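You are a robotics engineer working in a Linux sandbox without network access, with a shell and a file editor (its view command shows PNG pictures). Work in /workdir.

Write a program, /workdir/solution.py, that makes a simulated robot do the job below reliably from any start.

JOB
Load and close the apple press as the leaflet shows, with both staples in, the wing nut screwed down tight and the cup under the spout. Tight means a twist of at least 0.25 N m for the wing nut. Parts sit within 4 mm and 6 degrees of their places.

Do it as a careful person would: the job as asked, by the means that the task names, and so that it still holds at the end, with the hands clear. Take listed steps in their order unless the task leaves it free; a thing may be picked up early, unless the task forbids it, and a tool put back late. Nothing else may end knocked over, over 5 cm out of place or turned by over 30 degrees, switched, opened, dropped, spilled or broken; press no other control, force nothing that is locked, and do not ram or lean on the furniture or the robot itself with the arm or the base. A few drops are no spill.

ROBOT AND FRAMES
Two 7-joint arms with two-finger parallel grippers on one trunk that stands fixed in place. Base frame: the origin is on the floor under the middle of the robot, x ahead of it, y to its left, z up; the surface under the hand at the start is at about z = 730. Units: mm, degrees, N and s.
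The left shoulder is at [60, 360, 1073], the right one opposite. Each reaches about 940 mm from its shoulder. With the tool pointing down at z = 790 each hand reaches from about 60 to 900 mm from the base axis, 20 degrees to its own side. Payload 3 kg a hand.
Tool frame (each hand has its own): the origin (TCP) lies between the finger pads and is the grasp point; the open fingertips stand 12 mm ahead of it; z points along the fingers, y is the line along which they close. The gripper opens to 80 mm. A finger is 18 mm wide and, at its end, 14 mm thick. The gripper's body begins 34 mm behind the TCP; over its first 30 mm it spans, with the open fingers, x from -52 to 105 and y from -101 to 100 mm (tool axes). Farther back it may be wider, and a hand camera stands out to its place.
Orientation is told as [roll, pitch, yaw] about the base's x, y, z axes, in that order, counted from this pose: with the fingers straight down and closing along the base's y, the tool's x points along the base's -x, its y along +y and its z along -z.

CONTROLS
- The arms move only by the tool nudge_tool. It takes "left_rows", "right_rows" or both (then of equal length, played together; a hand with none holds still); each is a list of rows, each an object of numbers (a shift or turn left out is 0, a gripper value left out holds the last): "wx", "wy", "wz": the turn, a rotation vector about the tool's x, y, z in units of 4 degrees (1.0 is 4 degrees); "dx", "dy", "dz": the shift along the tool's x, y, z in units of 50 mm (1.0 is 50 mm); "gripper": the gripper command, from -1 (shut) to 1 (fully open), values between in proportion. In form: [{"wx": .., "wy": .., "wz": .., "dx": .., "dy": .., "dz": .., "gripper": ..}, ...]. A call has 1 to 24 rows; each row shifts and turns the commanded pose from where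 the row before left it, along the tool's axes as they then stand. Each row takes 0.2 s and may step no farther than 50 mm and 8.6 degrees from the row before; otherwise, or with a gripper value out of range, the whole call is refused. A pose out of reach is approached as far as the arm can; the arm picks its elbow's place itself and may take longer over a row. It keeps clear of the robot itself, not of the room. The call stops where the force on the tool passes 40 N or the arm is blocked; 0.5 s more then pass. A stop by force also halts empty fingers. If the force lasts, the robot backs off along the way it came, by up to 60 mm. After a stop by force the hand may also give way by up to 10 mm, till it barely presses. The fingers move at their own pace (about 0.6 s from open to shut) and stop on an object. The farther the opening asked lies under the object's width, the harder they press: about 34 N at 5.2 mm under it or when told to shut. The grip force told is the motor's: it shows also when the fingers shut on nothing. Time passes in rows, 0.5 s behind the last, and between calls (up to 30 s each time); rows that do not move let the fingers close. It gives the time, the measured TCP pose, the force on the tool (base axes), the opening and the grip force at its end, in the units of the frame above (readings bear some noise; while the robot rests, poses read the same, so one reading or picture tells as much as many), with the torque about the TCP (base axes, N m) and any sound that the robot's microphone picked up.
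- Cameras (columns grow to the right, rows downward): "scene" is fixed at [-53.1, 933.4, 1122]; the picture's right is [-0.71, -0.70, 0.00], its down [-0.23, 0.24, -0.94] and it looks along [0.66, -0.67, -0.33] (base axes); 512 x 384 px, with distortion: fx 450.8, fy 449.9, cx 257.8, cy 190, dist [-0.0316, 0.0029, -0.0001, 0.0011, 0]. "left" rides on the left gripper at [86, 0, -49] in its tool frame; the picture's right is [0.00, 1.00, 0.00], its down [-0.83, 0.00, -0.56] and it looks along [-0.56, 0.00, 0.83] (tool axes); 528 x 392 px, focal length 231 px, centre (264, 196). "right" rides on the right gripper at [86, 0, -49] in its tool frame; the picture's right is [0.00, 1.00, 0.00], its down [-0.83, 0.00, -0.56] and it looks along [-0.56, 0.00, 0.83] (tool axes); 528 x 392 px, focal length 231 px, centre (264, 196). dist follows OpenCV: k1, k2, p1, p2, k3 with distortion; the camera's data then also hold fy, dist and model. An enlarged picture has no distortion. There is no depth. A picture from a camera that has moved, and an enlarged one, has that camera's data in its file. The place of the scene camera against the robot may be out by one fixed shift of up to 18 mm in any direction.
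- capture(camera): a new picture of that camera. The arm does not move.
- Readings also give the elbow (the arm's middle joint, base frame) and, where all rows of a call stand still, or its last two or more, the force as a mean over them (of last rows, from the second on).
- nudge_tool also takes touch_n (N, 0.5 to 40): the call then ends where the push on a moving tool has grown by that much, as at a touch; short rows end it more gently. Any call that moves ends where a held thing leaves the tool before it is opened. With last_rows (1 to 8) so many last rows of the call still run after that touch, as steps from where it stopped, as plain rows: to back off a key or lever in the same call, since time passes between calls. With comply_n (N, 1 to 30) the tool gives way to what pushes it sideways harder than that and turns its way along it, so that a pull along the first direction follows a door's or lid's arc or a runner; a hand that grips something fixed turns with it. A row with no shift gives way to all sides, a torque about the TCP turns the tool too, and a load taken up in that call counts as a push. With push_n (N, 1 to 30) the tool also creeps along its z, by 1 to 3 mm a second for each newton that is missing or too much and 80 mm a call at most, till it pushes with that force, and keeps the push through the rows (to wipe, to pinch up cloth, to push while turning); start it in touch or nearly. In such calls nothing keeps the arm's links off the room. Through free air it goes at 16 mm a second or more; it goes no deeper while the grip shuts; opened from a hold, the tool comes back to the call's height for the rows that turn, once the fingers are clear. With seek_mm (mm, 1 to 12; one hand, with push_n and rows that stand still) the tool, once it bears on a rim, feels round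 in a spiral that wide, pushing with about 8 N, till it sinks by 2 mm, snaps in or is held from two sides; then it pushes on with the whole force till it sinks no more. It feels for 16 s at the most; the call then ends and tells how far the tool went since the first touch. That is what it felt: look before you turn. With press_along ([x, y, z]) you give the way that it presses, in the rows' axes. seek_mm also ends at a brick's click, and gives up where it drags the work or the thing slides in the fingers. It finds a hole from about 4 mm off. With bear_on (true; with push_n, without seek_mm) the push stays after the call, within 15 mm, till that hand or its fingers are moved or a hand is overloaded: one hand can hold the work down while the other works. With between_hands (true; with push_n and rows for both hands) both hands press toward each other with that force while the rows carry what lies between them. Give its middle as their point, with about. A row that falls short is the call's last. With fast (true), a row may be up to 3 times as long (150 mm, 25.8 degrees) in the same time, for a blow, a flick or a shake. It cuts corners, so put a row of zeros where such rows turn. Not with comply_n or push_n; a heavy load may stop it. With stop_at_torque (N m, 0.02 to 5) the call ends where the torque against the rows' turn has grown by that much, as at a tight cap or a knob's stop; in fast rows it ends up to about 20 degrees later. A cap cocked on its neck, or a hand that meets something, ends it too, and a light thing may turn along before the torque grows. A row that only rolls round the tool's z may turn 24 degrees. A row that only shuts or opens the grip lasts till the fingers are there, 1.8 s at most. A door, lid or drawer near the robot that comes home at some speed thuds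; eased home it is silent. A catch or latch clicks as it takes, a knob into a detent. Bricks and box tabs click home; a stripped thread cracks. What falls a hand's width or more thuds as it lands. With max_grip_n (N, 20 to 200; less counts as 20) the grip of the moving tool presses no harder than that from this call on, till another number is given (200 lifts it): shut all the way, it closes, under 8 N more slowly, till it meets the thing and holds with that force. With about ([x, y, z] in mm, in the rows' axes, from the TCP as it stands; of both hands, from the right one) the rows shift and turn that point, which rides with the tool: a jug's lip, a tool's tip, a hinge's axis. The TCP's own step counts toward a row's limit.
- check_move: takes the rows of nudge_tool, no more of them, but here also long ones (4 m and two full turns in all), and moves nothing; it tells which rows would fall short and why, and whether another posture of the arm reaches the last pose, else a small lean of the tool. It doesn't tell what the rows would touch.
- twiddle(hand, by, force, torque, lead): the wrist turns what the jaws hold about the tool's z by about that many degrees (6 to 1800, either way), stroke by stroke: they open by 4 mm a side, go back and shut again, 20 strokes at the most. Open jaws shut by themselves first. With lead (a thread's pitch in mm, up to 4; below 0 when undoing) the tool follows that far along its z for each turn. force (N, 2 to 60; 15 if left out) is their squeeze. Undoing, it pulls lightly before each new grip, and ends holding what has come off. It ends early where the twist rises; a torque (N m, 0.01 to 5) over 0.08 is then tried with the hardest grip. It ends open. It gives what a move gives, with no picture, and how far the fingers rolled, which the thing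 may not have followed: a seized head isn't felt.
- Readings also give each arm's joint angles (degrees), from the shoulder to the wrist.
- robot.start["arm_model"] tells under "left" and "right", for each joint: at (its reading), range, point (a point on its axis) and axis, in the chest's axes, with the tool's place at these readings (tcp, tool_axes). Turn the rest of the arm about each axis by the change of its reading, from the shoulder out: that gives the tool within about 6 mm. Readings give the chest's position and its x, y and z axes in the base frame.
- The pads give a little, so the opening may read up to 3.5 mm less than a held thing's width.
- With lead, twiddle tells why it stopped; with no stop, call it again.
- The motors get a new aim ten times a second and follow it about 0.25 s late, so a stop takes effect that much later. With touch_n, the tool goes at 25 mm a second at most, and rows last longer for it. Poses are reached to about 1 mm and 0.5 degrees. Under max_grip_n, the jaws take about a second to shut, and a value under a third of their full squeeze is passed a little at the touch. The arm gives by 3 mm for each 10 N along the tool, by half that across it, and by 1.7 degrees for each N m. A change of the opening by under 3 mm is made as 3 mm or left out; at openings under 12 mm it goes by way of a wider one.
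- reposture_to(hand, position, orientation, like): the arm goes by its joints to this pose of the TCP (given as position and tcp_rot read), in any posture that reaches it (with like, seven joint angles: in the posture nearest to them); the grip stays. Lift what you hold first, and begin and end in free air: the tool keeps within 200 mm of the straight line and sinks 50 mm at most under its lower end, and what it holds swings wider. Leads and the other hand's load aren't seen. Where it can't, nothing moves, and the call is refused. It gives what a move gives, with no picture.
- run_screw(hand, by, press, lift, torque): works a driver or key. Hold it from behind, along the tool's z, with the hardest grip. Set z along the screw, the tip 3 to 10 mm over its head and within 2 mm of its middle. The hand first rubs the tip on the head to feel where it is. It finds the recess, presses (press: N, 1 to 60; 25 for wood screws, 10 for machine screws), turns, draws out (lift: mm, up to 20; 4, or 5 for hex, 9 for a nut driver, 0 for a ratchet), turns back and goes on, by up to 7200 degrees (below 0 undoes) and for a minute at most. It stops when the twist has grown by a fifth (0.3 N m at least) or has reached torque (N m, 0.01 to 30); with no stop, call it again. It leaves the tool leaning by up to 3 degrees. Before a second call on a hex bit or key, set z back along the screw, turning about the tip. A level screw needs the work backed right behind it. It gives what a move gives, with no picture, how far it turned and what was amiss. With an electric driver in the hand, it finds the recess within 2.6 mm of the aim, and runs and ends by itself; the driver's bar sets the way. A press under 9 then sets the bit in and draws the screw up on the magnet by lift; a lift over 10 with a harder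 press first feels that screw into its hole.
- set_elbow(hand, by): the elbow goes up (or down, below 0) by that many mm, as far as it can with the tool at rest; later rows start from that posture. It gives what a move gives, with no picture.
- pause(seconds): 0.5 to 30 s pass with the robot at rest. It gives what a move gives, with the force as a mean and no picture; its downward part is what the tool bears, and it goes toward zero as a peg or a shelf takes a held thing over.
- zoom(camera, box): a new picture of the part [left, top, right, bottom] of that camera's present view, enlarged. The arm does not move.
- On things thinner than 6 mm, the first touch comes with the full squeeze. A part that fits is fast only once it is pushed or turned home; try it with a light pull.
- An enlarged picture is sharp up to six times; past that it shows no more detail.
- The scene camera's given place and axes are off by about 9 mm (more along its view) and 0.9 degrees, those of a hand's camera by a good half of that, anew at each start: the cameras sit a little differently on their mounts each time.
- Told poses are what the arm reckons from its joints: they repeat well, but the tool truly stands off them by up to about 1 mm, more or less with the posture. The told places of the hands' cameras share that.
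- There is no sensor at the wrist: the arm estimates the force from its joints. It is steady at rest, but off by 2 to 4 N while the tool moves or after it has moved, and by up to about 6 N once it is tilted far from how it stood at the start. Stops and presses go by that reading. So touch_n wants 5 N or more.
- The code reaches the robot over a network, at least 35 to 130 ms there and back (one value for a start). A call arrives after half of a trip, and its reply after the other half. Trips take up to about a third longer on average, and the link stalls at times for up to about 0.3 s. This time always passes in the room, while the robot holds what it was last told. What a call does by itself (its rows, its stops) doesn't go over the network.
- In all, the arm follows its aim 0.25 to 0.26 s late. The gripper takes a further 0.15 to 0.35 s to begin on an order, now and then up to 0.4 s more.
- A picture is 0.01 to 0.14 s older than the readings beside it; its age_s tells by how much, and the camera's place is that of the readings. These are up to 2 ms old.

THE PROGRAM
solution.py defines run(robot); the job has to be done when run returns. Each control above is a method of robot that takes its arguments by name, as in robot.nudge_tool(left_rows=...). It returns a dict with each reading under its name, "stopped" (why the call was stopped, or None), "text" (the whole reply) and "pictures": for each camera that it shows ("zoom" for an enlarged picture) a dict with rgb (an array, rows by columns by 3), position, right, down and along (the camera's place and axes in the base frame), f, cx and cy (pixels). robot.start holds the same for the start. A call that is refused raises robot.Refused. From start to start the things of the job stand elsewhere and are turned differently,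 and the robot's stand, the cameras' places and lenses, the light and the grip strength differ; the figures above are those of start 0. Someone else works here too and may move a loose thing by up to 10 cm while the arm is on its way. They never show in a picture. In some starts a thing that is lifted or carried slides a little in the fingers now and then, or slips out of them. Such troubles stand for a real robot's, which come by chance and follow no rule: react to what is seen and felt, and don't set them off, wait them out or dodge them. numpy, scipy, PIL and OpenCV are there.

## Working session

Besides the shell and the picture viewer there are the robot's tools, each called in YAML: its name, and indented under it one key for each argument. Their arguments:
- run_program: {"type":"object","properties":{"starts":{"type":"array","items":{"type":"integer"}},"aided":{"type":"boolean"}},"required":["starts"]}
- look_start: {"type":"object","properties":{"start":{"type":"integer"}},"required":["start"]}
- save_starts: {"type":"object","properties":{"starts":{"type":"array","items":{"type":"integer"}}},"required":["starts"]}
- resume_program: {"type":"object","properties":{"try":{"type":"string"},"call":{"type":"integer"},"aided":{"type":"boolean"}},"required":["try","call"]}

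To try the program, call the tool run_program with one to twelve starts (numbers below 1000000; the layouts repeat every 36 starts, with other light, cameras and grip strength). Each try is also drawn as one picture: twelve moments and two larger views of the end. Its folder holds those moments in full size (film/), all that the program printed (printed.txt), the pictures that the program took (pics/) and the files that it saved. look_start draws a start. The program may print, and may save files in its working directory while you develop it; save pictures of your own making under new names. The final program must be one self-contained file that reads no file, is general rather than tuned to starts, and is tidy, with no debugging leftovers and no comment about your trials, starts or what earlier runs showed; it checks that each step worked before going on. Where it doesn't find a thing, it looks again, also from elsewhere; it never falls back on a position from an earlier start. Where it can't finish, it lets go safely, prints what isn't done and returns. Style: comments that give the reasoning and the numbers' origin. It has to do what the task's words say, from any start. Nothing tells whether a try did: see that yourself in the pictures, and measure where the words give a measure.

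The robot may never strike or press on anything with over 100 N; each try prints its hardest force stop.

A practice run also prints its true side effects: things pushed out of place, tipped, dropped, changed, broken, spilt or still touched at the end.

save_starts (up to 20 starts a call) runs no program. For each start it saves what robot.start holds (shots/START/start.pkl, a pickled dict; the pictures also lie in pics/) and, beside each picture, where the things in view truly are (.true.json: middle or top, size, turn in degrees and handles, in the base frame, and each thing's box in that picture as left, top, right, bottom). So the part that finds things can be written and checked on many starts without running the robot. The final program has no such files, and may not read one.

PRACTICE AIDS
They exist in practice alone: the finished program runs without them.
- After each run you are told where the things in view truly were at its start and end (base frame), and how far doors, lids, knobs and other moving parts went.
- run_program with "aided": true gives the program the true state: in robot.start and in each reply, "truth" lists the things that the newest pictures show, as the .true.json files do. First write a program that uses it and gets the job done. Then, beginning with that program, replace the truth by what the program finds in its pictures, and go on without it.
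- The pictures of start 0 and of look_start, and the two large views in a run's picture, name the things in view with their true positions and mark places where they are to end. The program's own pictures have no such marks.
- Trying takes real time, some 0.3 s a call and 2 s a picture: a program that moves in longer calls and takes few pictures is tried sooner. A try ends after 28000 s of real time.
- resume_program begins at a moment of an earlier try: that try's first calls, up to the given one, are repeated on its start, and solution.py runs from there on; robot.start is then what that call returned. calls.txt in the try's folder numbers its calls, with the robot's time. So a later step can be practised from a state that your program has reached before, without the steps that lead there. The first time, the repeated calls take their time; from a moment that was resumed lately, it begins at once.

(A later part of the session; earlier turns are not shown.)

```bash
cd /workdir && cat dev/src/60_job*
```

```text
# ---------------------------------------------------------------- the job

# Where the hands survey the table from, 360 mm above it: x, y, heading and lean.
STATIONS = {"right": [(680, -300, 0, 0), (640, -60, 25, 0), (450, -380, -70, 20), (450, -60, 60, 20), (560, -200, 160, 20)],
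            "left": [(680, 250, 0, 0), (640, 600, 25, 0), (430, 620, 70, 20), (450, 200, -60, 20), (560, 400, -160, 20)]}
OTHER_STATIONS = {"right": [(720, -160, -30, 0), (600, -460, -100, 10), (400, -220, 0, 15), (560, -20, 110, 15)],
                  "left": [(720, 440, 30, 0), (580, 720, 100, 10), (400, 420, 0, 15), (580, 120, -110, 15)]}
# The parts that are easiest to tell come first; what is known is left out of the later searches.
SEARCH_ORDER = (STAND, PLATE, NUT, BOARD, LEAFLET, HOLDER, BASKET, BAG, BLOCK, CUP, STAPLE)
MOVED = 100.0  # the most that a thing is moved by, from the task
NEARBY = 2.1 * MOVED  # one that falls may roll about as far again
SEEN, HELD, GONE = 0.45, 0.4, 0.3  # an outline's support: a thing in its place has over 0.5, bare table under 0.2
IN_HAND = [(0.8, 0.5, 0.6, 0.6, 1, 0.6), (5, 0.5, 5, 2, 6, 3)]  # spreads in the tool's axes: as gripped, and slid
ASKEW = (3, 3, 4, 4, 4, 3)  # the spread of a part that may have caught on an edge
ASKEW_FALL = 15.0  # a part that has turned in the fingers touches the table this much sooner
OFF_SHIFT, OFF_TURN = 2.6, 4.5  # the task's 4 mm and 6 degrees, less the cameras' error
TIGHT = 0.8  # N m: the task's 0.25, with room for a reading that is off by 0.2
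MOST_ATTEMPTS = 18  # for one part: transfers, stages on the way, and recoveries


def screw_gap(stand, points):
    """How near to the screw those of the points are that lie lower than its top."""
    local = apply(inv(stand.pose), points)
    return norm(local[local[:, 2] < SCREW_TOP + 8, :2], axis=1).min(initial=np.inf)


class Job:
    def __init__(self, link):
        self.hands = {name: Hand(link, name) for name in HANDS}
        self.planner = Planner({name: hand.arm for name, hand in self.hands.items()})
        self.steps = leaflet_steps()
        self.things, self.table = [], None
        self.setbacks = Counter()  # for each choice of hand and grip

    # ------------------------------------------------------------ what is where

    def all_of(self, kind):
        return [thing for thing in self.things if thing.kind is kind]

    @property
    def stand(self):
        return self.all_of(STAND)[0]

    def press(self):
        return self.all_of(STAND) + [thing for thing in self.things if thing.place]

    def loose(self, *kinds):
        return [thing for thing in besides(self.things, *self.press()) if not kinds or thing.kind in kinds]

    def missing(self):
        return [kind for kind in SEARCH_ORDER if len(self.all_of(kind)) < kind.count]

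    def undone(self):
        """The open places of each step that is not done, in the leaflet's order."""
        steps = [besides(step, *(thing.place for thing in self.things)) for step in self.steps]
        return [places for places in steps if places]

    def relief(self, hand):
        return Relief(besides(self.things, hand.thing))

    def misfit(self, thing, place):
        """How far a part is off its place, as a share of what is allowed."""
        errors, middle = [], thing.kind.shape.middle
        for pose in place.poses():
            own = inv(self.stand.pose @ pose) @ thing.pose
            turn = norm(rotvec(own[:3, :3])) if place.period else tilt_of(own)
            errors.append(max(norm(apply(own, middle) - middle) / OFF_SHIFT, turn / OFF_TURN))
        return min(errors)

    def adopt(self):
        """Counts the parts of the present step that sit in their places. The nut has to be tight as well."""
        for place in itertools.chain(*self.undone()[:1]):
            for part in self.loose(place.kind):
                if part.kind is not NUT and self.misfit(part, place) < 1:
                    part.place = place

    # ------------------------------------------------------------ getting about

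    def travel(self, hand, path, joints=None, strain=None):
        """Brings the hand to the path's start, in a posture from which it can follow the rest."""
        arm, load, relief = hand.arm, hand.load(), self.relief(hand)
        if joints is None:
            (joints,), (strain,) = arm.solve(path[:1], relief)
        cost, way, _ = arm.best_way(hand.joints, hand.pose, path, relief, load)
        # A change of posture swings the hand about, so with a load it is the last resort.
        if cost < (IMPOSSIBLE if hand.thing else min(strain + 1.6, IMPOSSIBLE)) and hand.reaches(way):
            return self.follow(hand, way)
        gate = arm.gate(path[0])
        cost, way, joints = arm.best_way(joints, path[0], [gate], relief, load)
        if cost >= IMPOSSIBLE:
            raise Trouble(f"the {hand.name} hand finds no way")
        self.rise(hand)
        hand.reposture(gate, joints)
        self.follow(hand, way[::-1] + path[:1])

    def follow(self, hand, way):
        """The stand may have been moved since it was last seen, so the hand nears the screw by feel."""
        points = np.vstack([HOUSING_POINTS, hand.load()])
        gaps = [min([screw_gap(stand, apply(pose, points)) for stand in self.all_of(STAND)] + [MOVED + 16])
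                for pose in (hand.pose, *way)]
        for wary, legs in itertools.groupby(zip(np.diff(gaps) < 0, way), key=lambda leg: leg[0]):
            # 12 N are clear of a turning arm's error in force, and well short of what shifts or tips the stand.
            options = dict(step=20.0, touch_n=12.0) if wary else dict(step=30.0, turn=7.0) if hand.thing else {}
            try:
                hand.move(*(pose for _, pose in legs), **options)
            except Trouble as trouble:
                trouble.thing = trouble.thing or (self.stand if wary else None)
                raise

    def rise(self, hand):
        hand.move(*hand.arm.best_way(hand.joints, hand.pose, [hand.arm.gate(hand.pose)], self.relief(hand), hand.load())[1])

    def park(self, hand):
        """Beside its own shoulder the hand is out of the other arm's way."""
        side = np.sign(hand.arm.shoulder[1])
        pose = frame((270, 620 * side, TABLE + 430), tool_axes(50 * side, 0))
        if apart(hand.pose, pose)[0] > 20:
            self.travel(hand, [pose])

    def call_up(self, name):
        for hand in self.hands.values():
            if hand.name != name:
                self.park(hand)
        return self.hands[name]

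    # ------------------------------------------------------------ looking

    def tour(self, name, tools):
        """The views of one hand from those of the frames that it gets to."""
        hand, views = self.call_up(name), []
        hand.jaws(80)
        for tool in tools:
            try:
                self.travel(hand, [tool])
            except Trouble as trouble:
                print(f"One view is left out: {trouble}.")
            else:
                views.append(hand.look())
        return views

    def survey(self):
        """Looks over the whole table, and again from elsewhere if something is missing."""
        views = []
        for stations in (STATIONS, OTHER_STATIONS):
            for name, spots in stations.items():
                views += self.tour(name, [frame((x, y, TABLE + 360), tool_axes(*angles)) for x, y, *angles in spots])
            if self.table is None:
                self.first_sight(views)
            else:
                self.recognise(views, WORKSPACE)
            if not self.missing():
                return

    def first_sight(self, views):
        """The fingers show how each camera sits, the bare table its colour cast. All parts stand upright so far."""
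        for hand in self.hands.values():
            own = [view for view in views if view.camera is hand.camera]
            calibrate(own, hand.camera)
            hand.camera.tint = table_tint(own)
        self.table = table_outline(views)
        for kinds in (SEARCH_ORDER[:4], SEARCH_ORDER[4:-1]):
            self.find(views, kinds, WORKSPACE, fallen=False)
            # Each thing is seen from several sides, which also trims the cameras' places.
            bodies = [Body([thing], thing.slack(5)) for thing in self.things]
            refine(views, bodies + [mount(hand.camera) for hand in self.hands.values()], self.things, (4, 3, 2, 1.5))
        self.find(views, [STAPLE], WORKSPACE, fallen=False)

    def find(self, views, kinds, window, fallen):
        for kind in kinds:
            seats = [self.stand.pose @ pose for places in self.undone()[:1] for place in places
                     for pose in place.poses() if place.kind is kind and self.all_of(STAND)]
            seats += [holder.pose @ frame((0, side * HOLDER_SEAT, HOLDER_TOP - PRONG))
                      for holder in self.all_of(HOLDER) for side in (1, -1) if kind is STAPLE]
            finder = Finder(views, kind, self.things, self.table, window)
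            self.things += finder.find(seats, fallen and bool(kind.upright.choices))[:kind.count - len(self.all_of(kind))]

    def recognise(self, views, window):
        """Checks the things that the views show, and looks for those that are missing."""
        if self.all_of(STAND):
            self.find_press(views, window)
        for thing in self.loose():
            within = ((window[0] < thing.middle()[:2]) & (thing.middle()[:2] < window[1])).all()
            if within and self.support_of(views, thing, least=80) < SEEN:
                self.things.remove(thing)
        # A part that falls may shift those that were put on last.
        for step in [step for step in self.steps if step not in self.undone()][-1:]:
            for part in [thing for thing in self.things if thing.place in step and thing.kind is not NUT]:
                if self.support_of(views, part, least=80) < GONE or self.misfit(part, part.place) > 1.3:
                    part.place = None
        self.find(views, self.missing(), window, fallen=True)
        if self.all_of(STAND):
            self.adopt()

    def look_around(self, trouble):
        """Looks from several sides at the thing that a trouble was about, or at where it was last."""
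        thing, others = trouble.thing, besides(self.things, trouble.thing)
        lost = isinstance(trouble, Lost) and thing in self.loose()
        if lost:
            # The hand keeps clear of where it would have come down.
            thing.pose = shifted(thing.pose, z=-max(Relief(others).clearance([thing.pose], thing.kind.points, 0)[0], 0))
        try:
            views = self.tour(*self.planner.viewpoints(thing.middle(), Relief(self.things)))
        finally:
            self.things = others if lost else self.things
        if views:
            self.recognise(views, thing.middle()[:2] + [[-NEARBY], [NEARBY]])

    def support_of(self, views, thing, least=25):
        """Measures a thing anew and tells its outline's support; 1 if too little of it is in sight to doubt it."""
        share = locate(views, [thing], self.things, [thing.slack(3)], least=least)
        if share is None:
            return 1.0
        if thing.pose[2, 3] > TABLE + BASE_TOP / 2:
            askew = Thing(thing.kind, thing.pose)
            better = locate(views, [askew], besides(self.things, thing), [ASKEW], least=least) or 0.0
            if better > share + 0.1 and askew.rest.tilt(askew.pose) > LEVEL:
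                thing.pose, share = askew.pose, better
        return share

    def measure_press(self, views):
        share = locate(views, self.press(), self.things, [level(0.8, 0.25), level(2.5, 1)], self.stand.pose, least=60)
        if share is not None and share < GONE:
            raise Lost(self.stand)

    def find_press(self, views, window):
        try:
            self.measure_press(views)
        except Lost:
            guesses = Finder(views, STAND, self.loose(), self.table, window).guesses(STAND.upright, [0], 4)
            locate(views, self.press(), self.things, [level(8, 5)], starts=[self.stand.pose, *guesses])

    def measure_held(self, hand):
        """Takes a picture, measures how the part lies in the fingers and gives the view."""
        view, thing = hand.look(), hand.thing
        if hand.grip.exact:
            # Along the line of sight a fit can wander, so it takes a much better one to show a slide.
            starts = [thing.pose, view.tool @ inv(hand.grip.tool)]
            if (locate([view], [thing], self.things, IN_HAND, view.tool, starts, margin=0.18) or 1) < HELD:
                raise Trouble(f"the {thing.kind.name} does not lie in the fingers as it was gripped")
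            hand.held = inv(view.tool) @ thing.pose
        return view

    # ------------------------------------------------------------ taking and giving

    def reach_for(self, hand, plan):
        """Brings the fingers to where the plan has them, checking on the way that all is still as it was."""
        thing, grip = plan.thing, plan.grip
        self.travel(hand, plan.path, plan.joints, plan.strain)
        if not hand.reaches(plan.path[1:]):
            raise Trouble(f"the {hand.name} arm cannot follow the way for the {thing.kind.name}")
        hand.jaws(plan.opening)
        views, planned = [hand.look()], thing.middle()
        if self.support_of(views, thing) < SEEN:
            raise Lost(thing)
        for other in besides(self.loose(), thing):
            if norm(other.middle() - planned) < 260 and self.support_of(views, other, least=80) < GONE:
                raise Lost(other)
        self.measure_press(views)
        hand.move(shifted(thing.pose @ grip.tool, z=HOVER - 10))
        hand.come_to(thing, grip)
        # One more look, since the thing may have been moved during the way down.
        if (locate([hand.look()], [Thing(thing.kind, thing.pose)], besides(self.things, thing), [thing.slack(2)]) or 1) < GONE:
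            raise Lost(thing)

    def take(self, hand, thing, grip):
        if thing.kind is BLOCK and grip.exact:
            self.check_side(hand, thing, grip)
        hand.grasp(thing, grip)
        hand.move(*self.way_up(hand), step=12.0)
        self.measure_held(hand)

    def way_up(self, hand):
        """Frames that lift the held part. One that is under the tray or its spout is drawn out first."""
        points, stand = apply(hand.thing.pose, hand.thing.kind.points), Relief([self.stand])
        low, outwards = points[points[:, 2] < TABLE + SPOUT_FOOT], (points.mean(0) - self.stand.pose[:3, 3]) * [1, 1, 0]
        out = np.zeros(3)
        while (stand.under(low + out, 6) > TABLE + SPOUT_FOOT).any():
            out += 4 * outwards / norm(outwards)
        return [shifted(hand.pose, *out + [0, 0, z]) for z in ((2, LIFT) if out.any() else (LIFT,))]

    def check_side(self, hand, block, grip):
        """A block is 24 mm wide and 22 high. Which side is up is hard to see, but the jaws tell."""
        hand.jaws(0)
        if abs(hand.width - (24 + BLOCK_HEIGHT - grip.width)) < 0.8:
            (rest,) = besides(BLOCK.rests, block.rest)
            block.pose = block.pose @ inv(block.rest.centred) @ rest.centred
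            raise Trouble("the block lies on its other side")

    def hand_over(self, giver, meeting):
        """Brings the held part to the meeting and gives the other hand, which then holds it."""
        thing, taker, grip = giver.thing, self.hands[meeting.hand], meeting.grip
        self.travel(giver, [giver.tool_for(pose) for pose in (meeting.outside(), meeting.above(), meeting.at())])
        self.measure_held(giver)
        if hands_clash(inv(giver.held), giver.width, grip.tool, grip.width, 2.0):
            raise Trouble(f"the {thing.kind.name} has slid too far for the other hand to take it")
        self.travel(taker, [backed(meeting.at() @ grip.tool, back) for back in (WAIT, WAIT / 2, 0)])
        taker.jaws(grip.width + OPENINGS[1] + 4)
        try:
            giver.move(giver.tool_for(meeting.at()), step=30.0)
            self.measure_held(giver)
            for back in (WAIT / 2, 45):
                taker.move(backed(thing.pose @ grip.tool, back), step=25.0)
                giver.check_hold()
                scene = self.things + [Thing(GRIPPER, giver.pose), *fingers_at(giver.pose, giver.width)]
                locate([taker.look()], [thing], scene, [(1.5,) * 6])
            taker.come_to(thing, grip)
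            taker.grasp(thing, grip)
            giver.let_go(OPENINGS[1])
        finally:
            # The empty hand backs away first, and then out of the other's way.
            empty = giver if taker.thing else taker
            empty.jaws(empty.width + RELEASE * (empty is taker))
            empty.move(backed(empty.pose, 30), step=8.0)
            empty.move(backed(empty.pose, WAIT - 60))
            self.park(empty)
        self.measure_held(taker)
        return taker

    def give(self, hand, goal):
        """Carries the held part to the goal and lowers it there; it is still held afterwards."""
        self.travel(hand, [hand.tool_for(pose) for pose in (goal.outside(), goal.above(), goal.at())])
        if goal.place:
            self.measure_press([self.measure_held(hand)])
        # What catches on an edge is lifted and tried again a little to the side.
        for aside in ((0, 0), (0, 0), (1.5, 0), (0, 1.5), (-1.5, 0), (0, -1.5)):
            hand.move(hand.tool_for(goal.above()), step=15.0)
            view = self.measure_held(hand)
            if goal.place:
                self.measure_press([view])
            if goal.place and hand.thing.kind is CUP:
                # From so low down the rounded edges of the base mislead by up to 3 mm; the ring does not.
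                goal.stand = Thing(RING, self.stand.pose)
                locate([view], [goal.stand], besides(self.things, self.stand), [level(2, 0)])
            if goal.place and hand.thing.kind is STAPLE:
                down = self.pin(hand, goal, view, aside)
            else:
                hand.settle(hand.tool_for(goal.at(*aside, goal.rise)))
                down = hand.lower(goal.at(*aside), goal.fall if goal.place else ASKEW_FALL)
            if down:
                return
            hand.move(at_height(hand.pose, hand.tool_for(goal.above())[2, 3]), step=12.0)
        raise Trouble(f"the {hand.thing.kind.name} does not go down where it should", goal.place and self.stand)

    def pin(self, hand, goal, view, aside):
        """Puts a staple into the lugs and tells whether it went down.

        The halves may stand too far apart for both prongs at once. So the staple tilts, one
        prong goes in a little and draws its half up, and the other one follows as it rights itself.
        """
        halves, level_pose = self.all_of(BASKET), goal.at()
        refine([view], [Body([half], level(1.5, 1.5)) for half in halves], self.things)
        holes = np.vstack([apply(half.pose, [(x, HOLE_Y, LUG_TOP) for x in (HOLE_X, -HOLE_X)]) for half in halves])
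        holes = apply(inv(level_pose), holes + self.stand.pose[:3, :2] @ aside)
        lead, other = sorted(holes[np.argsort(norm(holes, axis=1))[:2]], key=lambda hole: -abs(hole[1]))
        side = np.sign(lead[1])
        line = (lead - other) / norm(lead - other)
        axes = rot([0, 0, -np.degrees(np.arcsin(side * line[0]))])

        def staple(tip, height, tilt):
            """The staple's frame with the leading tip at a height over a point."""
            return level_pose @ frame(tip + [0, 0, height], axes @ rot([-side * tilt, 0, 0])) @ frame((0, -side * HOLE_Y, 0))

        hand.move(hand.tool_for(staple(lead, 6, 15)), step=10.0, turn=4.0)
        hand.settle(hand.tool_for(staple(lead, 3, 15)))
        drawn = other + 2 * HOLE_Y * line
        for pose in (staple(lead, -4, 15), staple(drawn, -4, 15), staple(drawn, -5, 0), staple(drawn, -16, 0)):
            if hand.feel(hand.tool_for(pose), step=1.0):
                return False
        # With both prongs in, the staple takes the halves along to the middle.
        hand.feel(hand.tool_for(goal.at(z=PRONG - 18)), step=1.0)
        return hand.lower(hand.pose @ hand.held @ frame((0, 0, 18 - PRONG)))

    def release(self, hand, pose, ease=0.0):
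        """Lets go of the part, which then stands at about this pose, and gives two views of it."""
        thing = hand.thing
        if ease:
            hand.move(shifted(hand.pose, z=ease))
        hand.let_go(RELEASE + 2)
        thing.pose = pose
        hand.move(shifted(hand.pose, z=HOVER / 2), step=10.0)
        views = [hand.look()]
        hand.move(shifted(hand.pose, z=HOVER / 2))
        return views + [hand.look()]

    def free_spot(self, hand):
        return self.planner.free_spot(hand.name, hand.grip, hand.thing, self.relief(hand), self.table)

    def transfer(self, plan):
        hand, thing, goal = self.call_up(plan.hand), plan.thing, plan.goal
        self.reach_for(hand, plan)
        if isinstance(goal, Drag):
            hand.draw(goal.at() @ plan.grip.tool)
            thing.pose, thing.detours = goal.at(), thing.detours + 1
            raise Lost(thing, "has been drawn aside")
        self.take(hand, thing, plan.grip)
        if isinstance(goal, Meeting):
            hand = self.hand_over(hand, goal)
            goal = goal.onward or self.free_spot(hand)
        self.give(hand, goal)
        if thing.kind is NUT and goal.place:
            thing.pose = upright(*hand.pose[:2, 3], hand.pose[2, 3] - hand.grip.tool[2, 3], yaw_of(hand.pose @ hand.held))
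            hand.thing = None
            return self.screw_down(hand, thing, goal.place)
        # The finger inside a basket half rests on the bag and would drag it along as it opens.
        views = self.release(hand, goal.at(), 2.0 * (thing.kind is BASKET and bool(goal.place)))
        if goal.place:
            self.measure_press(views)
        if self.support_of(views, thing) < GONE:
            raise Lost(thing)
        self.adopt()
        thing.detours += not thing.place
        if goal.place and not thing.place:
            raise Trouble(f"the {thing.kind.name} seems to be off its place", thing)

    # ------------------------------------------------------------ the wing nut

    def screw_down(self, hand, nut, place):
        """Turns the nut, which is on the screw and in the jaws, down in half turns till it is tight."""
        for _ in range(20):  # 12 mm at a pitch of 2 mm are 12 half turns
            before = hand.pose
            tight = self.stroke(hand)
            sunk = before[2, 3] - hand.pose[2, 3]
            nut.pose = upright(*nut.pose[:3, 3] - [0, 0, sunk], yaw_of(nut.pose) + yaw_of(hand.pose @ inv(before)))
            hand.jaws(56)
            hand.move(shifted(hand.pose, z=34))
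            if tight and nut.pose[2, 3] - (self.stand.pose @ place.pose)[2, 3] > 5:
                raise Trouble("the wing nut jams above the plate", nut)
            if tight:
                nut.place = place
                return
            hand.roll(-180, 22.5)
            self.grip_nut(hand, nut)
        raise Trouble("the wing nut does not get tight", nut)

    def grip_nut(self, hand, nut):
        """The pads may slip on the hub, so the wings are looked at anew.

        The fingers come down 35 degrees ahead, close behind the wings, which they push once it gets hard.
        """
        foot = nut.pose[:3, 3]
        locate([hand.look()], [nut], self.things, [level(1, 3), level(1, 20)])
        nut.pose = upright(*foot, yaw_of(nut.pose))
        heading = yaw_of(hand.pose @ frame(axes=DOWN))
        tool = frame(foot + [0, 0, 21], tool_axes(heading + wrap(yaw_of(nut.pose) - 35 - heading, 180), 0))
        hand.move(shifted(tool, z=30))
        if hand.feel(tool):
            raise Trouble("the fingers touched the wing nut on their way down", nut)
        hand.settle(tool)
        hand.jaws(0)

    def stroke(self, hand):
        """Turns as far as the wrist goes, pushing lightly; tells whether the nut got tight."""
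        for _ in range(8):
            room = hand.arm.roll_room(hand.joints)
            if room > 8 and hand.roll(min(room, 240), 10, push_n=5, stop_at_torque=0.5):
                # The torque reads true only at rest, so the last of the way goes in small steps.
                for _ in range(4):
                    hand.roll(4, 2)
                    if hand.reading("wrist_torque")[2] > TIGHT:
                        hand.roll(-2, 2)
                        return True
        return False

    def resume_nut(self, nut, place):
        """Goes back to a nut that is on the screw already."""
        takes = self.planner.takes([nut.pose], [choice for choice in NUT.upright.choices if choice[1].exact], Relief(self.things))[0]
        if not takes:
            raise Trouble("no hand gets at the wing nut", nut)
        name, grip = min(takes, key=lambda choice: takes[choice][1])
        hand = self.call_up(name)
        hand.jaws(56)
        self.travel(hand, [shifted(nut.pose @ grip.tool, z=34)])
        self.grip_nut(hand, nut)
        self.screw_down(hand, nut, place)

    # ------------------------------------------------------------ all steps

    def advance(self, places):
        """One transfer towards filling one of the places."""
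        parts = self.loose(places[0].kind)
        if parts[0].kind is NUT and norm(apply(inv(self.stand.pose), parts[0].middle())[:2]) < 4:
            return self.resume_nut(parts[0], places[0])
        # A part that lies on the press but not in its place is in the others' way.
        parts = [part for part in parts if norm(part.middle()[:2] - self.stand.pose[:2, 3]) < 115] or parts
        goals = [Goal(pose, place, self.stand) for place in places for pose in place.poses()]
        plans = self.planner.choose(self.things, parts, goals, self.table)
        if not plans:
            raise Trouble(f"no grip brings the {parts[0].kind.name} to its place", parts[0])
        plan = min(plans, key=lambda plan: plan.cost + self.setbacks[plan.hand, plan.grip])
        try:
            self.transfer(plan)
        except Trouble:
            self.setbacks[plan.hand, plan.grip] += 1
            raise

    def set_down(self, hand):
        """Puts down, by feel, what the hand still holds after a trouble."""
        thing = hand.thing
        for pose in self.way_up(hand):
            hand.feel(pose, step=10.0, touch=15.0)
        goal = self.free_spot(self.call_up(hand.name))
        self.travel(hand, [hand.tool_for(goal.at(z=2 * LIFT)), hand.tool_for(goal.at())])
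        hand.lower(goal.at(), ASKEW_FALL)
        self.release(hand, goal.at())
        return Trouble(f"the {thing.kind.name} was put down", thing)

    def clear_hands(self):
        """Opens the hands a little and takes them up."""
        for hand in self.hands.values():
            if hand.pose[2, 3] < TABLE + SCREW_TOP + 80:
                hand.let_go(RELEASE)
                hand.feel(shifted(hand.pose, z=HOVER), step=10.0, touch=15.0)
                self.rise(hand)

    def recover(self, troubles):
        """Frees the hands and looks at what the troubles were about."""
        troubles += [self.set_down(hand) for hand in self.hands.values() if hand.thing]
        self.clear_hands()
        while troubles:
            trouble = troubles.pop()
            if trouble.thing in self.things:
                self.look_around(trouble)
        if self.missing():
            self.survey()

    def work(self):
        for hand in self.hands.values():
            hand.move(at_height(hand.pose, TABLE + 370))
        self.survey()
        self.load()

    def load(self):
        troubles, attempts = [], Counter()
        while self.undone():
            places = self.undone()[0]
            kind = places[0].kind
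            attempts[tuple(places)] += 1
            if attempts[tuple(places)] > MOST_ATTEMPTS:
                raise Trouble(f"the {kind.name} does not get into its place")
            if not troubles and not (self.all_of(STAND) and self.loose(kind)):
                raise Trouble(f"the {(kind if self.all_of(STAND) else STAND).name} is not to be seen")
            try:
                if troubles:
                    self.recover(troubles)
                else:
                    self.advance(places)
            except Trouble as trouble:
                print(f"Looking again: {trouble}.")
                troubles.append(trouble)

    def leave(self):
        for hand in self.hands.values():
            with suppress(Trouble):
                if hand.thing:
                    self.set_down(hand)
            if hand.thing:  # there is no way to a free spot, so it goes onto whatever is below
                hand.feel(at_height(hand.pose, TABLE))
                hand.let_go(RELEASE)
        self.clear_hands()
        for hand in self.hands.values():
            self.park(hand)


def carry_out(job):
    for action in (job.work, job.leave):
        try:
            action()
        except Trouble as trouble:
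            print(f"Giving up: {trouble}.")
    undone = ", ".join(place.kind.name for places in job.undone() for place in places)
    print(f"Not done, since these are not in place: {undone}." if undone else
          "The press is loaded and closed, the wing nut is tight and the cup is under the spout.")


def run(robot):
    carry_out(Job(Link(robot)))
```

run_program:
  starts: [101,107,130,135]
  aided: true

```text
start 101: the program ran to its end; ended at 1509 s after 939 calls; force stops 0; side effects: none; picture: runs/027_start101/film.png
truly, at the start (base frame, mm): press stand middle [635.0, 85.0, 854.0], turned -90.0 degrees; basket half middle [411.0, 443.0, 774.0], turned 127.0 degrees; pomace bag middle [869.0, 120.0, 767.0], turned 97.0 degrees; press board middle [676.0, -213.0, 744.0], turned -81.0 degrees; basket staple middle [709.0, 526.0, 764.0], turned -110.0 degrees; press block middle [422.0, -3.0, 741.0], turned -93.0 degrees; press block middle [432.0, -141.0, 741.0], turned -66.0 degrees; basket half middle [615.0, 360.0, 774.0], turned -92.0 degrees; pomace bag middle [855.0, 513.0, 767.0], turned 178.0 degrees; press board middle [790.0, -160.0, 744.0], turned -91.0 degrees; basket staple middle [651.0, 548.0, 764.0], turned -110.0 degrees; press block middle [456.0, 75.0, 741.0], turned 134.0 degrees; press block middle [573.0, -134.0, 741.0], turned 4.0 degrees; thrust plate middle [629.0, -442.0, 740.0], turned -90.0 degrees; juice cup middle [405.0, 251.0, 752.0], turned 74.0 degrees; wing nut middle [802.0, -433.0, 745.0], turned -88.0 degrees
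truly, at the end (base frame, mm): press stand middle [634.0, 85.0, 854.0], turned -90.0 degrees; basket half middle [589.0, 125.0, 850.0], turned 90.0 degrees; pomace bag middle [675.0, 123.0, 847.0], turned -91.0 degrees; press board middle [596.0, 124.0, 898.0], turned 90.0 degrees; basket staple middle [633.0, 220.0, 880.0], turned -91.0 degrees; press block middle [632.0, 164.0, 907.0], turned -90.0 degrees; press block middle [633.0, 84.0, 907.0], turned -90.0 degrees; basket half middle [677.0, 126.0, 850.0], turned -90.0 degrees; pomace bag middle [591.0, 126.0, 847.0], turned 91.0 degrees; press board middle [671.0, 127.0, 898.0], turned -90.0 degrees; basket staple middle [632.0, 31.0, 880.0], turned -90.0 degrees; press block middle [662.0, 124.0, 929.0], turned -180.0 degrees; press block middle [603.0, 123.0, 929.0], turned 0.0 degrees; thrust plate middle [633.0, 125.0, 950.0], turned -120.0 degrees; juice cup middle [635.0, -21.0, 770.0], turned 41.0 degrees; wing nut middle [634.0, 125.0, 975.0], turned -157.0 degrees
98 > bag slipped.
147 > bag slipped.
410 > board is no longer where it was.
490 high board
498 high board
506 high board
512 high board
614 > block slipped.
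939 The press is loaded and closed, the wing nut is tight and the cup is under the spout.

start 107: the program ran to its end; ended at 1290 s after 833 calls; force stops 0; side effects: none; picture: runs/027_start107/film.png
truly, at the start (base frame, mm): press stand middle [617.0, 146.0, 854.0], turned -89.0 degrees; basket half middle [554.0, 433.0, 774.0], turned -93.0 degrees; pomace bag middle [832.0, 311.0, 767.0], turned 79.0 degrees; press board middle [637.0, -103.0, 744.0], turned -82.0 degrees; basket staple middle [761.0, 496.0, 764.0], turned -81.0 degrees; press block middle [404.0, -36.0, 741.0], turned -124.0 degrees; press block middle [517.0, -105.0, 741.0], turned -90.0 degrees; basket half middle [401.0, 169.0, 774.0], turned -99.0 degrees; pomace bag middle [885.0, 624.0, 767.0], turned 91.0 degrees; press board middle [754.0, -104.0, 744.0], turned -90.0 degrees; basket staple middle [700.0, 486.0, 764.0], turned -81.0 degrees; press block middle [530.0, -354.0, 741.0], turned 95.0 degrees; press block middle [640.0, -263.0, 741.0], turned -74.0 degrees; thrust plate middle [675.0, -352.0, 740.0], turned 87.0 degrees; juice cup middle [416.0, 375.0, 752.0], turned 53.0 degrees; wing nut middle [757.0, -308.0, 745.0], turned -90.0 degrees
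truly, at the end (base frame, mm): press stand middle [617.0, 146.0, 854.0], turned -89.0 degrees; basket half middle [660.0, 186.0, 850.0], turned -90.0 degrees; pomace bag middle [575.0, 187.0, 847.0], turned 91.0 degrees; press board middle [580.0, 185.0, 898.0], turned 90.0 degrees; basket staple middle [616.0, 281.0, 880.0], turned -89.0 degrees; press block middle [617.0, 146.0, 907.0], turned -90.0 degrees; press block middle [617.0, 225.0, 907.0], turned -89.0 degrees; basket half middle [573.0, 185.0, 850.0], turned 91.0 degrees; pomace bag middle [659.0, 187.0, 847.0], turned -89.0 degrees; press board middle [655.0, 186.0, 898.0], turned -89.0 degrees; basket staple middle [618.0, 91.0, 880.0], turned -89.0 degrees; press block middle [647.0, 186.0, 929.0], turned 1.0 degrees; press block middle [588.0, 185.0, 929.0], turned 0.0 degrees; thrust plate middle [617.0, 186.0, 950.0], turned 117.0 degrees; juice cup middle [619.0, 40.0, 770.0], turned 54.0 degrees; wing nut middle [616.0, 186.0, 975.0], turned -163.0 degrees
345 > board is no longer where it was.
833 The press is loaded and closed, the wing nut is tight and the cup is under the spout.

start 130: the program ran to its end; ended at 1579 s after 1025 calls; force stops 0; side effects: none; picture: runs/027_start130/film.png
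truly, at the start (base frame, mm): press stand middle [585.0, 86.0, 854.0], turned -89.0 degrees; basket half middle [408.0, 398.0, 774.0], turned 130.0 degrees; pomace bag middle [787.0, 333.0, 767.0], turned -172.0 degrees; press board middle [638.0, -191.0, 744.0], turned -109.0 degrees; basket staple middle [738.0, 570.0, 764.0], turned -118.0 degrees; press block middle [407.0, 203.0, 741.0], turned 176.0 degrees; press block middle [522.0, -362.0, 741.0], turned 118.0 degrees; basket half middle [837.0, 122.0, 774.0], turned -104.0 degrees; pomace bag middle [930.0, 491.0, 767.0], turned 134.0 degrees; press board middle [747.0, -172.0, 744.0], turned -90.0 degrees; basket staple middle [683.0, 599.0, 764.0], turned -118.0 degrees; press block middle [272.0, -90.0, 741.0], turned 122.0 degrees; press block middle [394.0, -42.0, 741.0], turned 51.0 degrees; thrust plate middle [653.0, -393.0, 740.0], turned -9.0 degrees; juice cup middle [574.0, 507.0, 752.0], turned 35.0 degrees; wing nut middle [763.0, -390.0, 745.0], turned -82.0 degrees
truly, at the end (base frame, mm): press stand middle [586.0, 86.0, 854.0], turned -89.0 degrees; basket half middle [628.0, 127.0, 850.0], turned -89.0 degrees; pomace bag middle [628.0, 129.0, 847.0], turned -89.0 degrees; press board middle [548.0, 125.0, 898.0], turned 91.0 degrees; basket staple middle [583.0, 220.0, 880.0], turned -89.0 degrees; press block middle [555.0, 124.0, 929.0], turned -179.0 degrees; press block middle [616.0, 127.0, 929.0], turned 1.0 degrees; basket half middle [542.0, 125.0, 850.0], turned 91.0 degrees; pomace bag middle [542.0, 124.0, 847.0], turned 91.0 degrees; press board middle [623.0, 127.0, 898.0], turned -90.0 degrees; basket staple middle [588.0, 31.0, 880.0], turned -89.0 degrees;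 press block middle [584.0, 165.0, 907.0], turned 91.0 degrees; press block middle [586.0, 86.0, 907.0], turned 90.0 degrees; thrust plate middle [586.0, 126.0, 950.0], turned -38.0 degrees; juice cup middle [587.0, -19.0, 770.0], turned -24.0 degrees; wing nut middle [585.0, 126.0, 975.0], turned -159.0 degrees
125 > bag does not lie in the fingers as it was gripped.
244 > basket half slipped.
396 > staple slipped.
565 > board slipped.
1025 The press is loaded and closed, the wing nut is tight and the cup is under the spout.

start 135: the program ran to its end; ended at 1232 s after 774 calls; force stops 0; side effects: none; picture: runs/027_start135/film.png
truly, at the start (base frame, mm): press stand middle [588.0, 229.0, 854.0], turned 94.0 degrees; basket half middle [399.0, 474.0, 774.0], turned -177.0 degrees; pomace bag middle [806.0, 281.0, 767.0], turned -108.0 degrees; press board middle [642.0, -22.0, 744.0], turned -90.0 degrees; basket staple middle [542.0, 638.0, 764.0], turned -58.0 degrees; press block middle [502.0, 5.0, 741.0], turned 107.0 degrees; press block middle [580.0, -186.0, 741.0], turned 9.0 degrees; basket half middle [684.0, 538.0, 774.0], turned -88.0 degrees; pomace bag middle [796.0, 487.0, 767.0], turned -75.0 degrees; press board middle [747.0, -22.0, 744.0], turned -90.0 degrees; basket staple middle [489.0, 605.0, 764.0], turned -58.0 degrees; press block middle [628.0, -273.0, 741.0], turned -87.0 degrees; press block middle [504.0, -202.0, 741.0], turned 143.0 degrees; thrust plate middle [705.0, -164.0, 740.0], turned -103.0 degrees; juice cup middle [660.0, 763.0, 752.0], turned -18.0 degrees; wing nut middle [369.0, -58.0, 745.0], turned -147.0 degrees
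truly, at the end (base frame, mm): press stand middle [588.0, 229.0, 854.0], turned 94.0 degrees; basket half middle [633.0, 192.0, 850.0], turned -86.0 degrees; pomace bag middle [547.0, 187.0, 847.0], turned 94.0 degrees; press board middle [628.0, 192.0, 898.0], turned -86.0 degrees; press block middle [621.0, 191.0, 929.0], turned -176.0 degrees; press block middle [588.0, 230.0, 907.0], turned 94.0 degrees; basket half middle [546.0, 186.0, 850.0], turned 94.0 degrees; pomace bag middle [634.0, 193.0, 847.0], turned -86.0 degrees; press board middle [554.0, 186.0, 898.0], turned 94.0 degrees; basket staple middle [585.0, 284.0, 880.0], turned -87.0 degrees; press block middle [562.0, 187.0, 929.0], turned 3.0 degrees; press block middle [592.0, 148.0, 907.0], turned -86.0 degrees; thrust plate middle [590.0, 190.0, 950.0], turned -139.0 degrees; juice cup middle [582.0, 334.0, 770.0], turned -78.0 degrees; wing nut middle [591.0, 189.0, 975.0], turned 155.0 degrees
453 > block slipped.
774 The press is loaded and closed, the wing nut is tight and the cup is under the spout.
```

```bash
cd /workdir && cat tmp/acc.py && export OMP_NUM_THREADS=1 OPENBLAS_NUM_THREADS=1 && ls runs | tail -6 && for s in 101 130; do echo == $s; grep -vE "^[0-9]+ +(held|loc|grasp|misfit|lower True|stroke)" runs/027_start$s/dev.txt | cut -c1-200 | head -90; done
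```

```text
import sys; sys.path.insert(0,'/workdir/dev')
from logs import *
import re
# error of each placing: truth at the 2nd capture after the release
places=[p for s in leaflet_steps() for p in s]
res={}
for run in sys.argv[1:]:
    LOG,NOTES,model,MARKS=load(run)
    lines=open(glob.glob(f'/workdir/runs/{run}*/dev.txt')[0]).read().split('\n')
    kind=None;done=True
    for l in lines:
        m=re.match(r'(\d+) == (.*) rest \d (\w+) lean (\S+)',l)
        if m: kind=m[2]; done=' place ' not in l and 'MEET' not in l; lean=m[4]
        m=re.match(r'(\d+)\s+misfit (.*) ([\d.]+)$',l)
        if m and not done and m[2]==kind:
            done=True; c=int(m[1]); tr=LOG[c-1][2].get('truth')
            if not tr: continue
            st=[thing(t) for t in tr if t['name']=='press stand']
            if not st: continue
            best=[]
            for t in tr:
                if t['name'] in KN and KN[t['name']][0].name==kind:
                    x=thing(t); mid=x.kind.shape.middle
                    for p in places:
                        if p.kind is x.kind:
                            for q in p.poses():
                                own=inv(st[0].pose@q)@x.pose; d=apply(inv(st[0].pose),x.middle())-apply(q,mid)
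                                best.append((norm(d)+abs(wrap(yaw_of(own),p.period or 1e-9))/5,d,wrap(yaw_of(own),p.period or 1e-9)))
            best=[b for b in best if b[0]<15]
            n=[n for n in NOTES if n[0]==c][0]
            # the one nearest the hand
            if best:
                b=max(best,key=lambda b:b[0]); res.setdefault(kind,[]).append(f"{run.split('start')[-1]}/{c}/{lean}:{b[1][0]:.1f},{b[1][1]:.1f},{b[2]:.0f}°~{float(m[3])*2.6:.1f}")
for k,v in res.items(): print(k,' '.join(v))
026_start123
026_start124
027_start101
027_start107
027_start130
027_start135
== 101
2 survey
46 missing []
46 == bag rest 0 left lean -15 roll 0.0 skew 0 cost 2.3 place [857.0, 511.0, 767.0] grip [26.0, 42.0, 60.0] t 79.5
79 == bag rest 0 left lean 45 roll 0 skew 19 cost 7.5 TABLE [870.0, 118.0, 767.0] grip [26.0, 41.0, 69.0] t 154.1
98       stopped: stopped in row 3 (left hand): the held thing left the tool; the commanded pose is now the measured one
98 PRINT Looking again: the bag slipped out of the fingers.
101 look around bag [869.0, 119.0, 791.0]
104       reposture left 
129    find bag 40 s [(np.float64(1.09), 0, [878.0, 117.0, 767.0], 'err [-0.8, -0.9, 0.0] -0.1 tilt 0.0/0')]
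129 missing []
129 == bag rest 0 left lean 35 roll 0.0 skew 0 cost 6.3 TABLE [878.0, 117.0, 767.0] grip [26.0, 42.0, 62.0] t 231.9
131       reposture left 
147       stopped: stopped in row 4 (left hand): the held thing left the tool; the commanded pose is now the measured one
147 PRINT Looking again: the bag slipped out of the fingers.
150 look around bag [878.0, 119.0, 807.0]
153       reposture left 
161       reposture left 
181    find bag 23 s [(np.float64(1.06), 0, [876.0, 123.0, 767.0], 'err [-0.4, -1.4, 0.0] -0.3 tilt 0.0/0')]
181 missing []
181 == bag rest 0 left lean 35 roll 0.0 skew 0 cost 6.0 TABLE [876.0, 123.0, 767.0] grip [26.0, 42.0, 62.0] t 341.0
183       reposture left 
216 == bag rest 0 left lean 15 roll 0.0 skew 0 cost 2.3 place [500.0, 620.0, 767.0] grip [-26.0, 42.0, 60.0] t 417.8
249 == basket half rest 0 left lean 45 roll 0.0 skew 0 cost 3.6 place [412.0, 442.0, 774.0] grip [22.0, 76.0, 88.0] t 467.1
284 == basket half rest 0 left lean 45 roll 0.0 skew 0 cost 5.4 place [615.0, 358.0, 774.0] grip [22.0, 76.0, 94.0] t 518.8
322 == staple rest 0 left lean 0 roll 0.0 skew 0 cost 0.1 place [710.0, 525.0, 764.0] grip [2.0, 0.0, 53.0] t 570.4
355      pin True ['err [0.1, -0.7, -0.1] 0.2 tilt 0.0/0', 'err [0.1, -1.3, -0.1] 0.3 tilt 0.0/0']
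360 == staple rest 0 left lean 20 roll 0.0 skew 0 cost 2.0 place [652.0, 547.0, 764.0] grip [0.0, 0.0, 60.0] t 620.5
396      pin True ['err [1.0, -2.0, -0.1] -0.2 tilt 0.0/0', 'err [0.5, -1.6, -0.1] -0.3 tilt 0.0/0']
401 == board rest 0 right lean 0 roll 0.0 skew 0 cost 1.6 place [677.0, -215.0, 744.0] grip [0.0, 41.0, 26.0] t 676.0
410 PRINT Looking again: the board is no longer where it was.
413 look around board [670.0, -215.0, 744.0]
429    find board 4 s [(np.float64(1.06), 0, [681.0, -290.0, 744.0], 'err [0.2, -1.5, -0.4] 0.2 tilt 0.0/0')]
429 missing []
429 == board rest 0 right lean 20 roll 0.0 skew 0 cost 1.8 place [681.0, -290.0, 744.0] grip [0.0, 41.0, 28.0] t 731.4
463 == board rest 0 right lean 45 roll 0.0 skew 0 cost 3.7 place [790.0, -161.0, 744.0] grip [10.0, 41.0, 29.0] t 782.7
465       reposture right 
490      lower False [0.5, -0.6, 9.1] w 13.6 F [-1.2, -2.2, -0.5]
490 PRINT high board
498      lower False [0.3, 0.0, 8.3] w 13.6 F [-1.0, 0.1, 1.5]
498 PRINT high board
506      lower False [0.0, 0.4, 8.1] w 13.6 F [-1.8, -1.0, 1.0]
506 PRINT high board
512      lower False [0.9, 0.4, 8.7] w 13.6 F [-0.3, -1.5, 0.7]
512 PRINT high board
525 == block rest 0 left lean 20 roll 0.0 skew 0 cost 2.2 place [423.0, -5.0, 741.0] grip [0.0, -26.0, 17.0] t 868.0
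557 == block rest 0 left lean 35 roll 0.0 skew 0 cost 2.1 place [433.0, -143.0, 741.0] grip [0.0, -14.0, 18.0] t 919.9
593 == block rest 0 right lean -20 roll 0.0 skew 0 cost 1.6 place [573.0, -135.0, 741.0] grip [0.0, -26.0, 17.0] t 968.7
598       reposture right 
614       stopped: stopped in row 6 (right hand): the held thing left the tool; the commanded pose is now the measured one
614 PRINT Looking again: the block slipped out of the fingers.
617 look around block [573.0, -97.0, 845.0]
636    find block 7 s [(np.float64(0.9), 0, [568.0, -132.0, 741.0], 'err [1.2, -2.1, -0.2] -0.1 tilt 0.0/0')]
636 missing []
636 == block rest 0 left lean 20 roll 0.0 skew 0 cost 1.2 place [568.0, -132.0, 741.0] grip [0.0, 26.0, 17.0] t 1040.9
670 == block rest 0 right lean -20 roll 0.0 skew 0 cost 1.7 place [456.0, 73.0, 741.0] grip [0.0, 26.0, 17.0] t 1104.4
675       reposture right 
705 == thrust plate rest 0 right lean 0 roll 0.0 skew 0 cost 0.2 place [630.0, -443.0, 740.0] grip [0.0, 0.0, 20.0] t 1161.0
733 == wing nut rest 0 right lean 0 roll 0 skew 0 cost 0.2 place [804.0, -434.0, 745.0] grip [0.0, 0.0, 21.0] t 1202.7
893       stopped: stopped in row 15 (right hand): the torque grew by the amount asked; the commanded pose is now the measured one
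900 == cup rest 0 right lean -28 roll 0.0 skew 0 cost 1.3 place [404.0, 250.0, 752.0] grip [0.0, 0.0, 34.0] t 1441.2
939 PRINT The press is loaded and closed, the wing nut is tight and the cup is under the spout.
== 130
2 survey
46 missing []
46 == bag rest 0 left lean 25 roll 0.0 skew 0 cost 1.9 place [787.0, 331.0, 767.0] grip [26.0, 42.0, 61.0] t 77.1
48       reposture left 
75 == bag rest 0 left lean 45 roll -12 skew 4 cost 9.4 TABLE [932.0, 488.0, 767.0] grip [26.0, 41.0, 69.0] t 148.6
77       reposture left 
105 == bag rest 0 left lean -25 roll 0.0 skew 0 cost 1.6 place [555.0, 646.0, 767.0] grip [26.0, 42.0, 61.0] t 194.4
125 PRINT Looking again: the bag does not lie in the fingers as it was gripped.
140 look around bag [616.0, 352.0, 767.0]
157 missing []
157 == bag rest 0 left lean 15 roll 0.0 skew 0 cost 1.6 place [615.0, 351.0, 767.0] grip [26.0, 42.0, 60.0] t 276.6
189 == basket half rest 0 left lean 45 roll 0.0 skew 0 cost 5.7 place [408.0, 396.0, 774.0] grip [22.0, 76.0, 94.0] t 317.1
226 == basket half rest 0 left lean -25 roll 0.0 skew 0 cost 6.1 TABLE [837.0, 120.0, 774.0] grip [-59.0, 53.0, 88.0] t 374.2
244       stopped: stopped in row 8 (left hand): the held thing left the tool; the commanded pose is now the measured one
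244        heard: thud
244 PRINT Looking again: the basket half slipped out of the fingers.
247 look around basket half [775.0, 204.0, 897.0]
250       reposture left 
269    find basket half 59 s [(np.float64(1.02), 1, [882.0, 183.0, 770.0], 'err [0.4, -2.0, -1.0] 0.4 tilt 90.0/90')]
269 missing []
269 == basket half rest 1 left lean -20 roll 0 skew 0 cost 6.4 MEET z259 lean 45 place [882.0, 183.0, 770.0] grip [-79.0, 5.0, 25.0] t 437.2
336 == staple rest 0 left lean 0 roll 0.0 skew 0 cost 0.1 place [738.0, 569.0, 764.0] grip [2.0, 0.0, 53.0] t 552.7
338       reposture right 
371      pin True ['err [0.8, -2.0, -0.1] 0.1 tilt 0.0/0', 'err [-0.0, -2.3, -0.1] 0.1 tilt 0.0/0']
376 == staple rest 0 left lean 20 roll 0.0 skew 0 cost 2.0 place [682.0, 598.0, 764.0] grip [0.0, 0.0, 60.0] t 614.7
396       stopped: stopped in row 3 (left hand): the held thing left the tool; the commanded pose is now the measured one
396        heard: thud
396 PRINT Looking again: the staple slipped out of the fingers.
399 look around staple [630.0, 271.0, 933.0]
419    find staple 8 s [(np.float64(0.98), 1, [624.0, 261.0, 742.0], 'err [0.3, -1.4, 0.4] -2.7 tilt 70.1/69')]
419 missing []
419 == staple rest 1 left lean 20 roll 0 skew 25 cost 7.0 TABLE [624.0, 261.0, 742.0] grip [-12.0, 0.0, 29.0] t 672.1
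450 == staple rest 1 left lean 0 roll 0 skew 0 cost 2.2 MEET z247 lean 0 place [821.0, 431.0, 734.0] grip [-10.0, 0.0, 29.0] t 722.8
452       reposture left 
509      pin True ['err [-0.2, -1.0, -0.1] -0.5 tilt 0.0/0', 'err [0.1, -1.6, -0.1] 0.3 tilt 0.0/0']
514 == board rest 0 right lean 0 roll 0.0 skew 0 cost 0.6 place [747.0, -173.0, 744.0] grip [0.0, 41.0, 26.0] t 815.1
550 == board rest 0 right lean 0 roll 0.0 skew 0 cost 1.7 place [639.0, -192.0, 744.0] grip [0.0, 41.0, 26.0] t 863.0
565       stopped: stopped in row 4 (right hand): the held thing left the tool; the commanded pose is now the measured one
565 PRINT Looking again: the board slipped out of the fingers.
568 look around board [639.0, -192.0, 783.0]
583    find board 8 s [(np.float64(1.12), 0, [635.0, -190.0, 744.0], 'err [0.3, -0.9, -0.4] 0.1 tilt 0.0/0')]
583 missing []
583 == board rest 0 right lean 20 roll 0.0 skew 0 cost 1.9 place [635.0, -190.0, 744.0] grip [0.0, 41.0, 28.0] t 920.0
618 == block rest 0 left lean 45 roll 0.0 skew 0 cost 1.5 place [394.0, -43.0, 741.0] grip [0.0, -14.0, 18.0] t 975.9
625       reposture left 
657 == block rest 0 left lean 20 roll 0.0 skew 0 cost 2.6 place [272.0, -92.0, 741.0] grip [0.0, -26.0, 17.0] t 1041.0
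694 == block rest 0 right lean 20 roll 0.0 skew 0 cost 1.6 place [406.0, 200.0, 741.0] grip [0.0, 26.0, 17.0] t 1091.4
729 == block rest 0 right lean 35 roll 0.0 skew 0 cost 2.1 place [522.0, -364.0, 741.0] grip [0.0, -26.0, 18.0] t 1146.2
763 == thrust plate rest 0 right lean 0 roll 0.0 skew 0 cost 0.2 place [654.0, -394.0, 740.0] grip [0.0, 0.0, 20.0] t 1193.8
797 == wing nut rest 0 right lean 0 roll 0 skew 0 cost 1.0 place [763.0, -391.0, 745.0] grip [0.0, 0.0, 21.0] t 1240.8
969       stopped: stopped in row 15 (right hand): the torque grew by the amount asked; the commanded pose is now the measured one
974       stopped: stopped in row 3 (right hand): the torque grew by the amount asked; the commanded pose is now the measured one
979 == cup rest 0 left lean -21 roll 0.0 skew 0 cost 2.0 place [574.0, 506.0, 752.0] grip [5.0, 1.0, 47.0] t 1497.6
984       reposture left 
1025 PRINT The press is loaded and closed, the wing nut is tight and the cup is under the spout.
```

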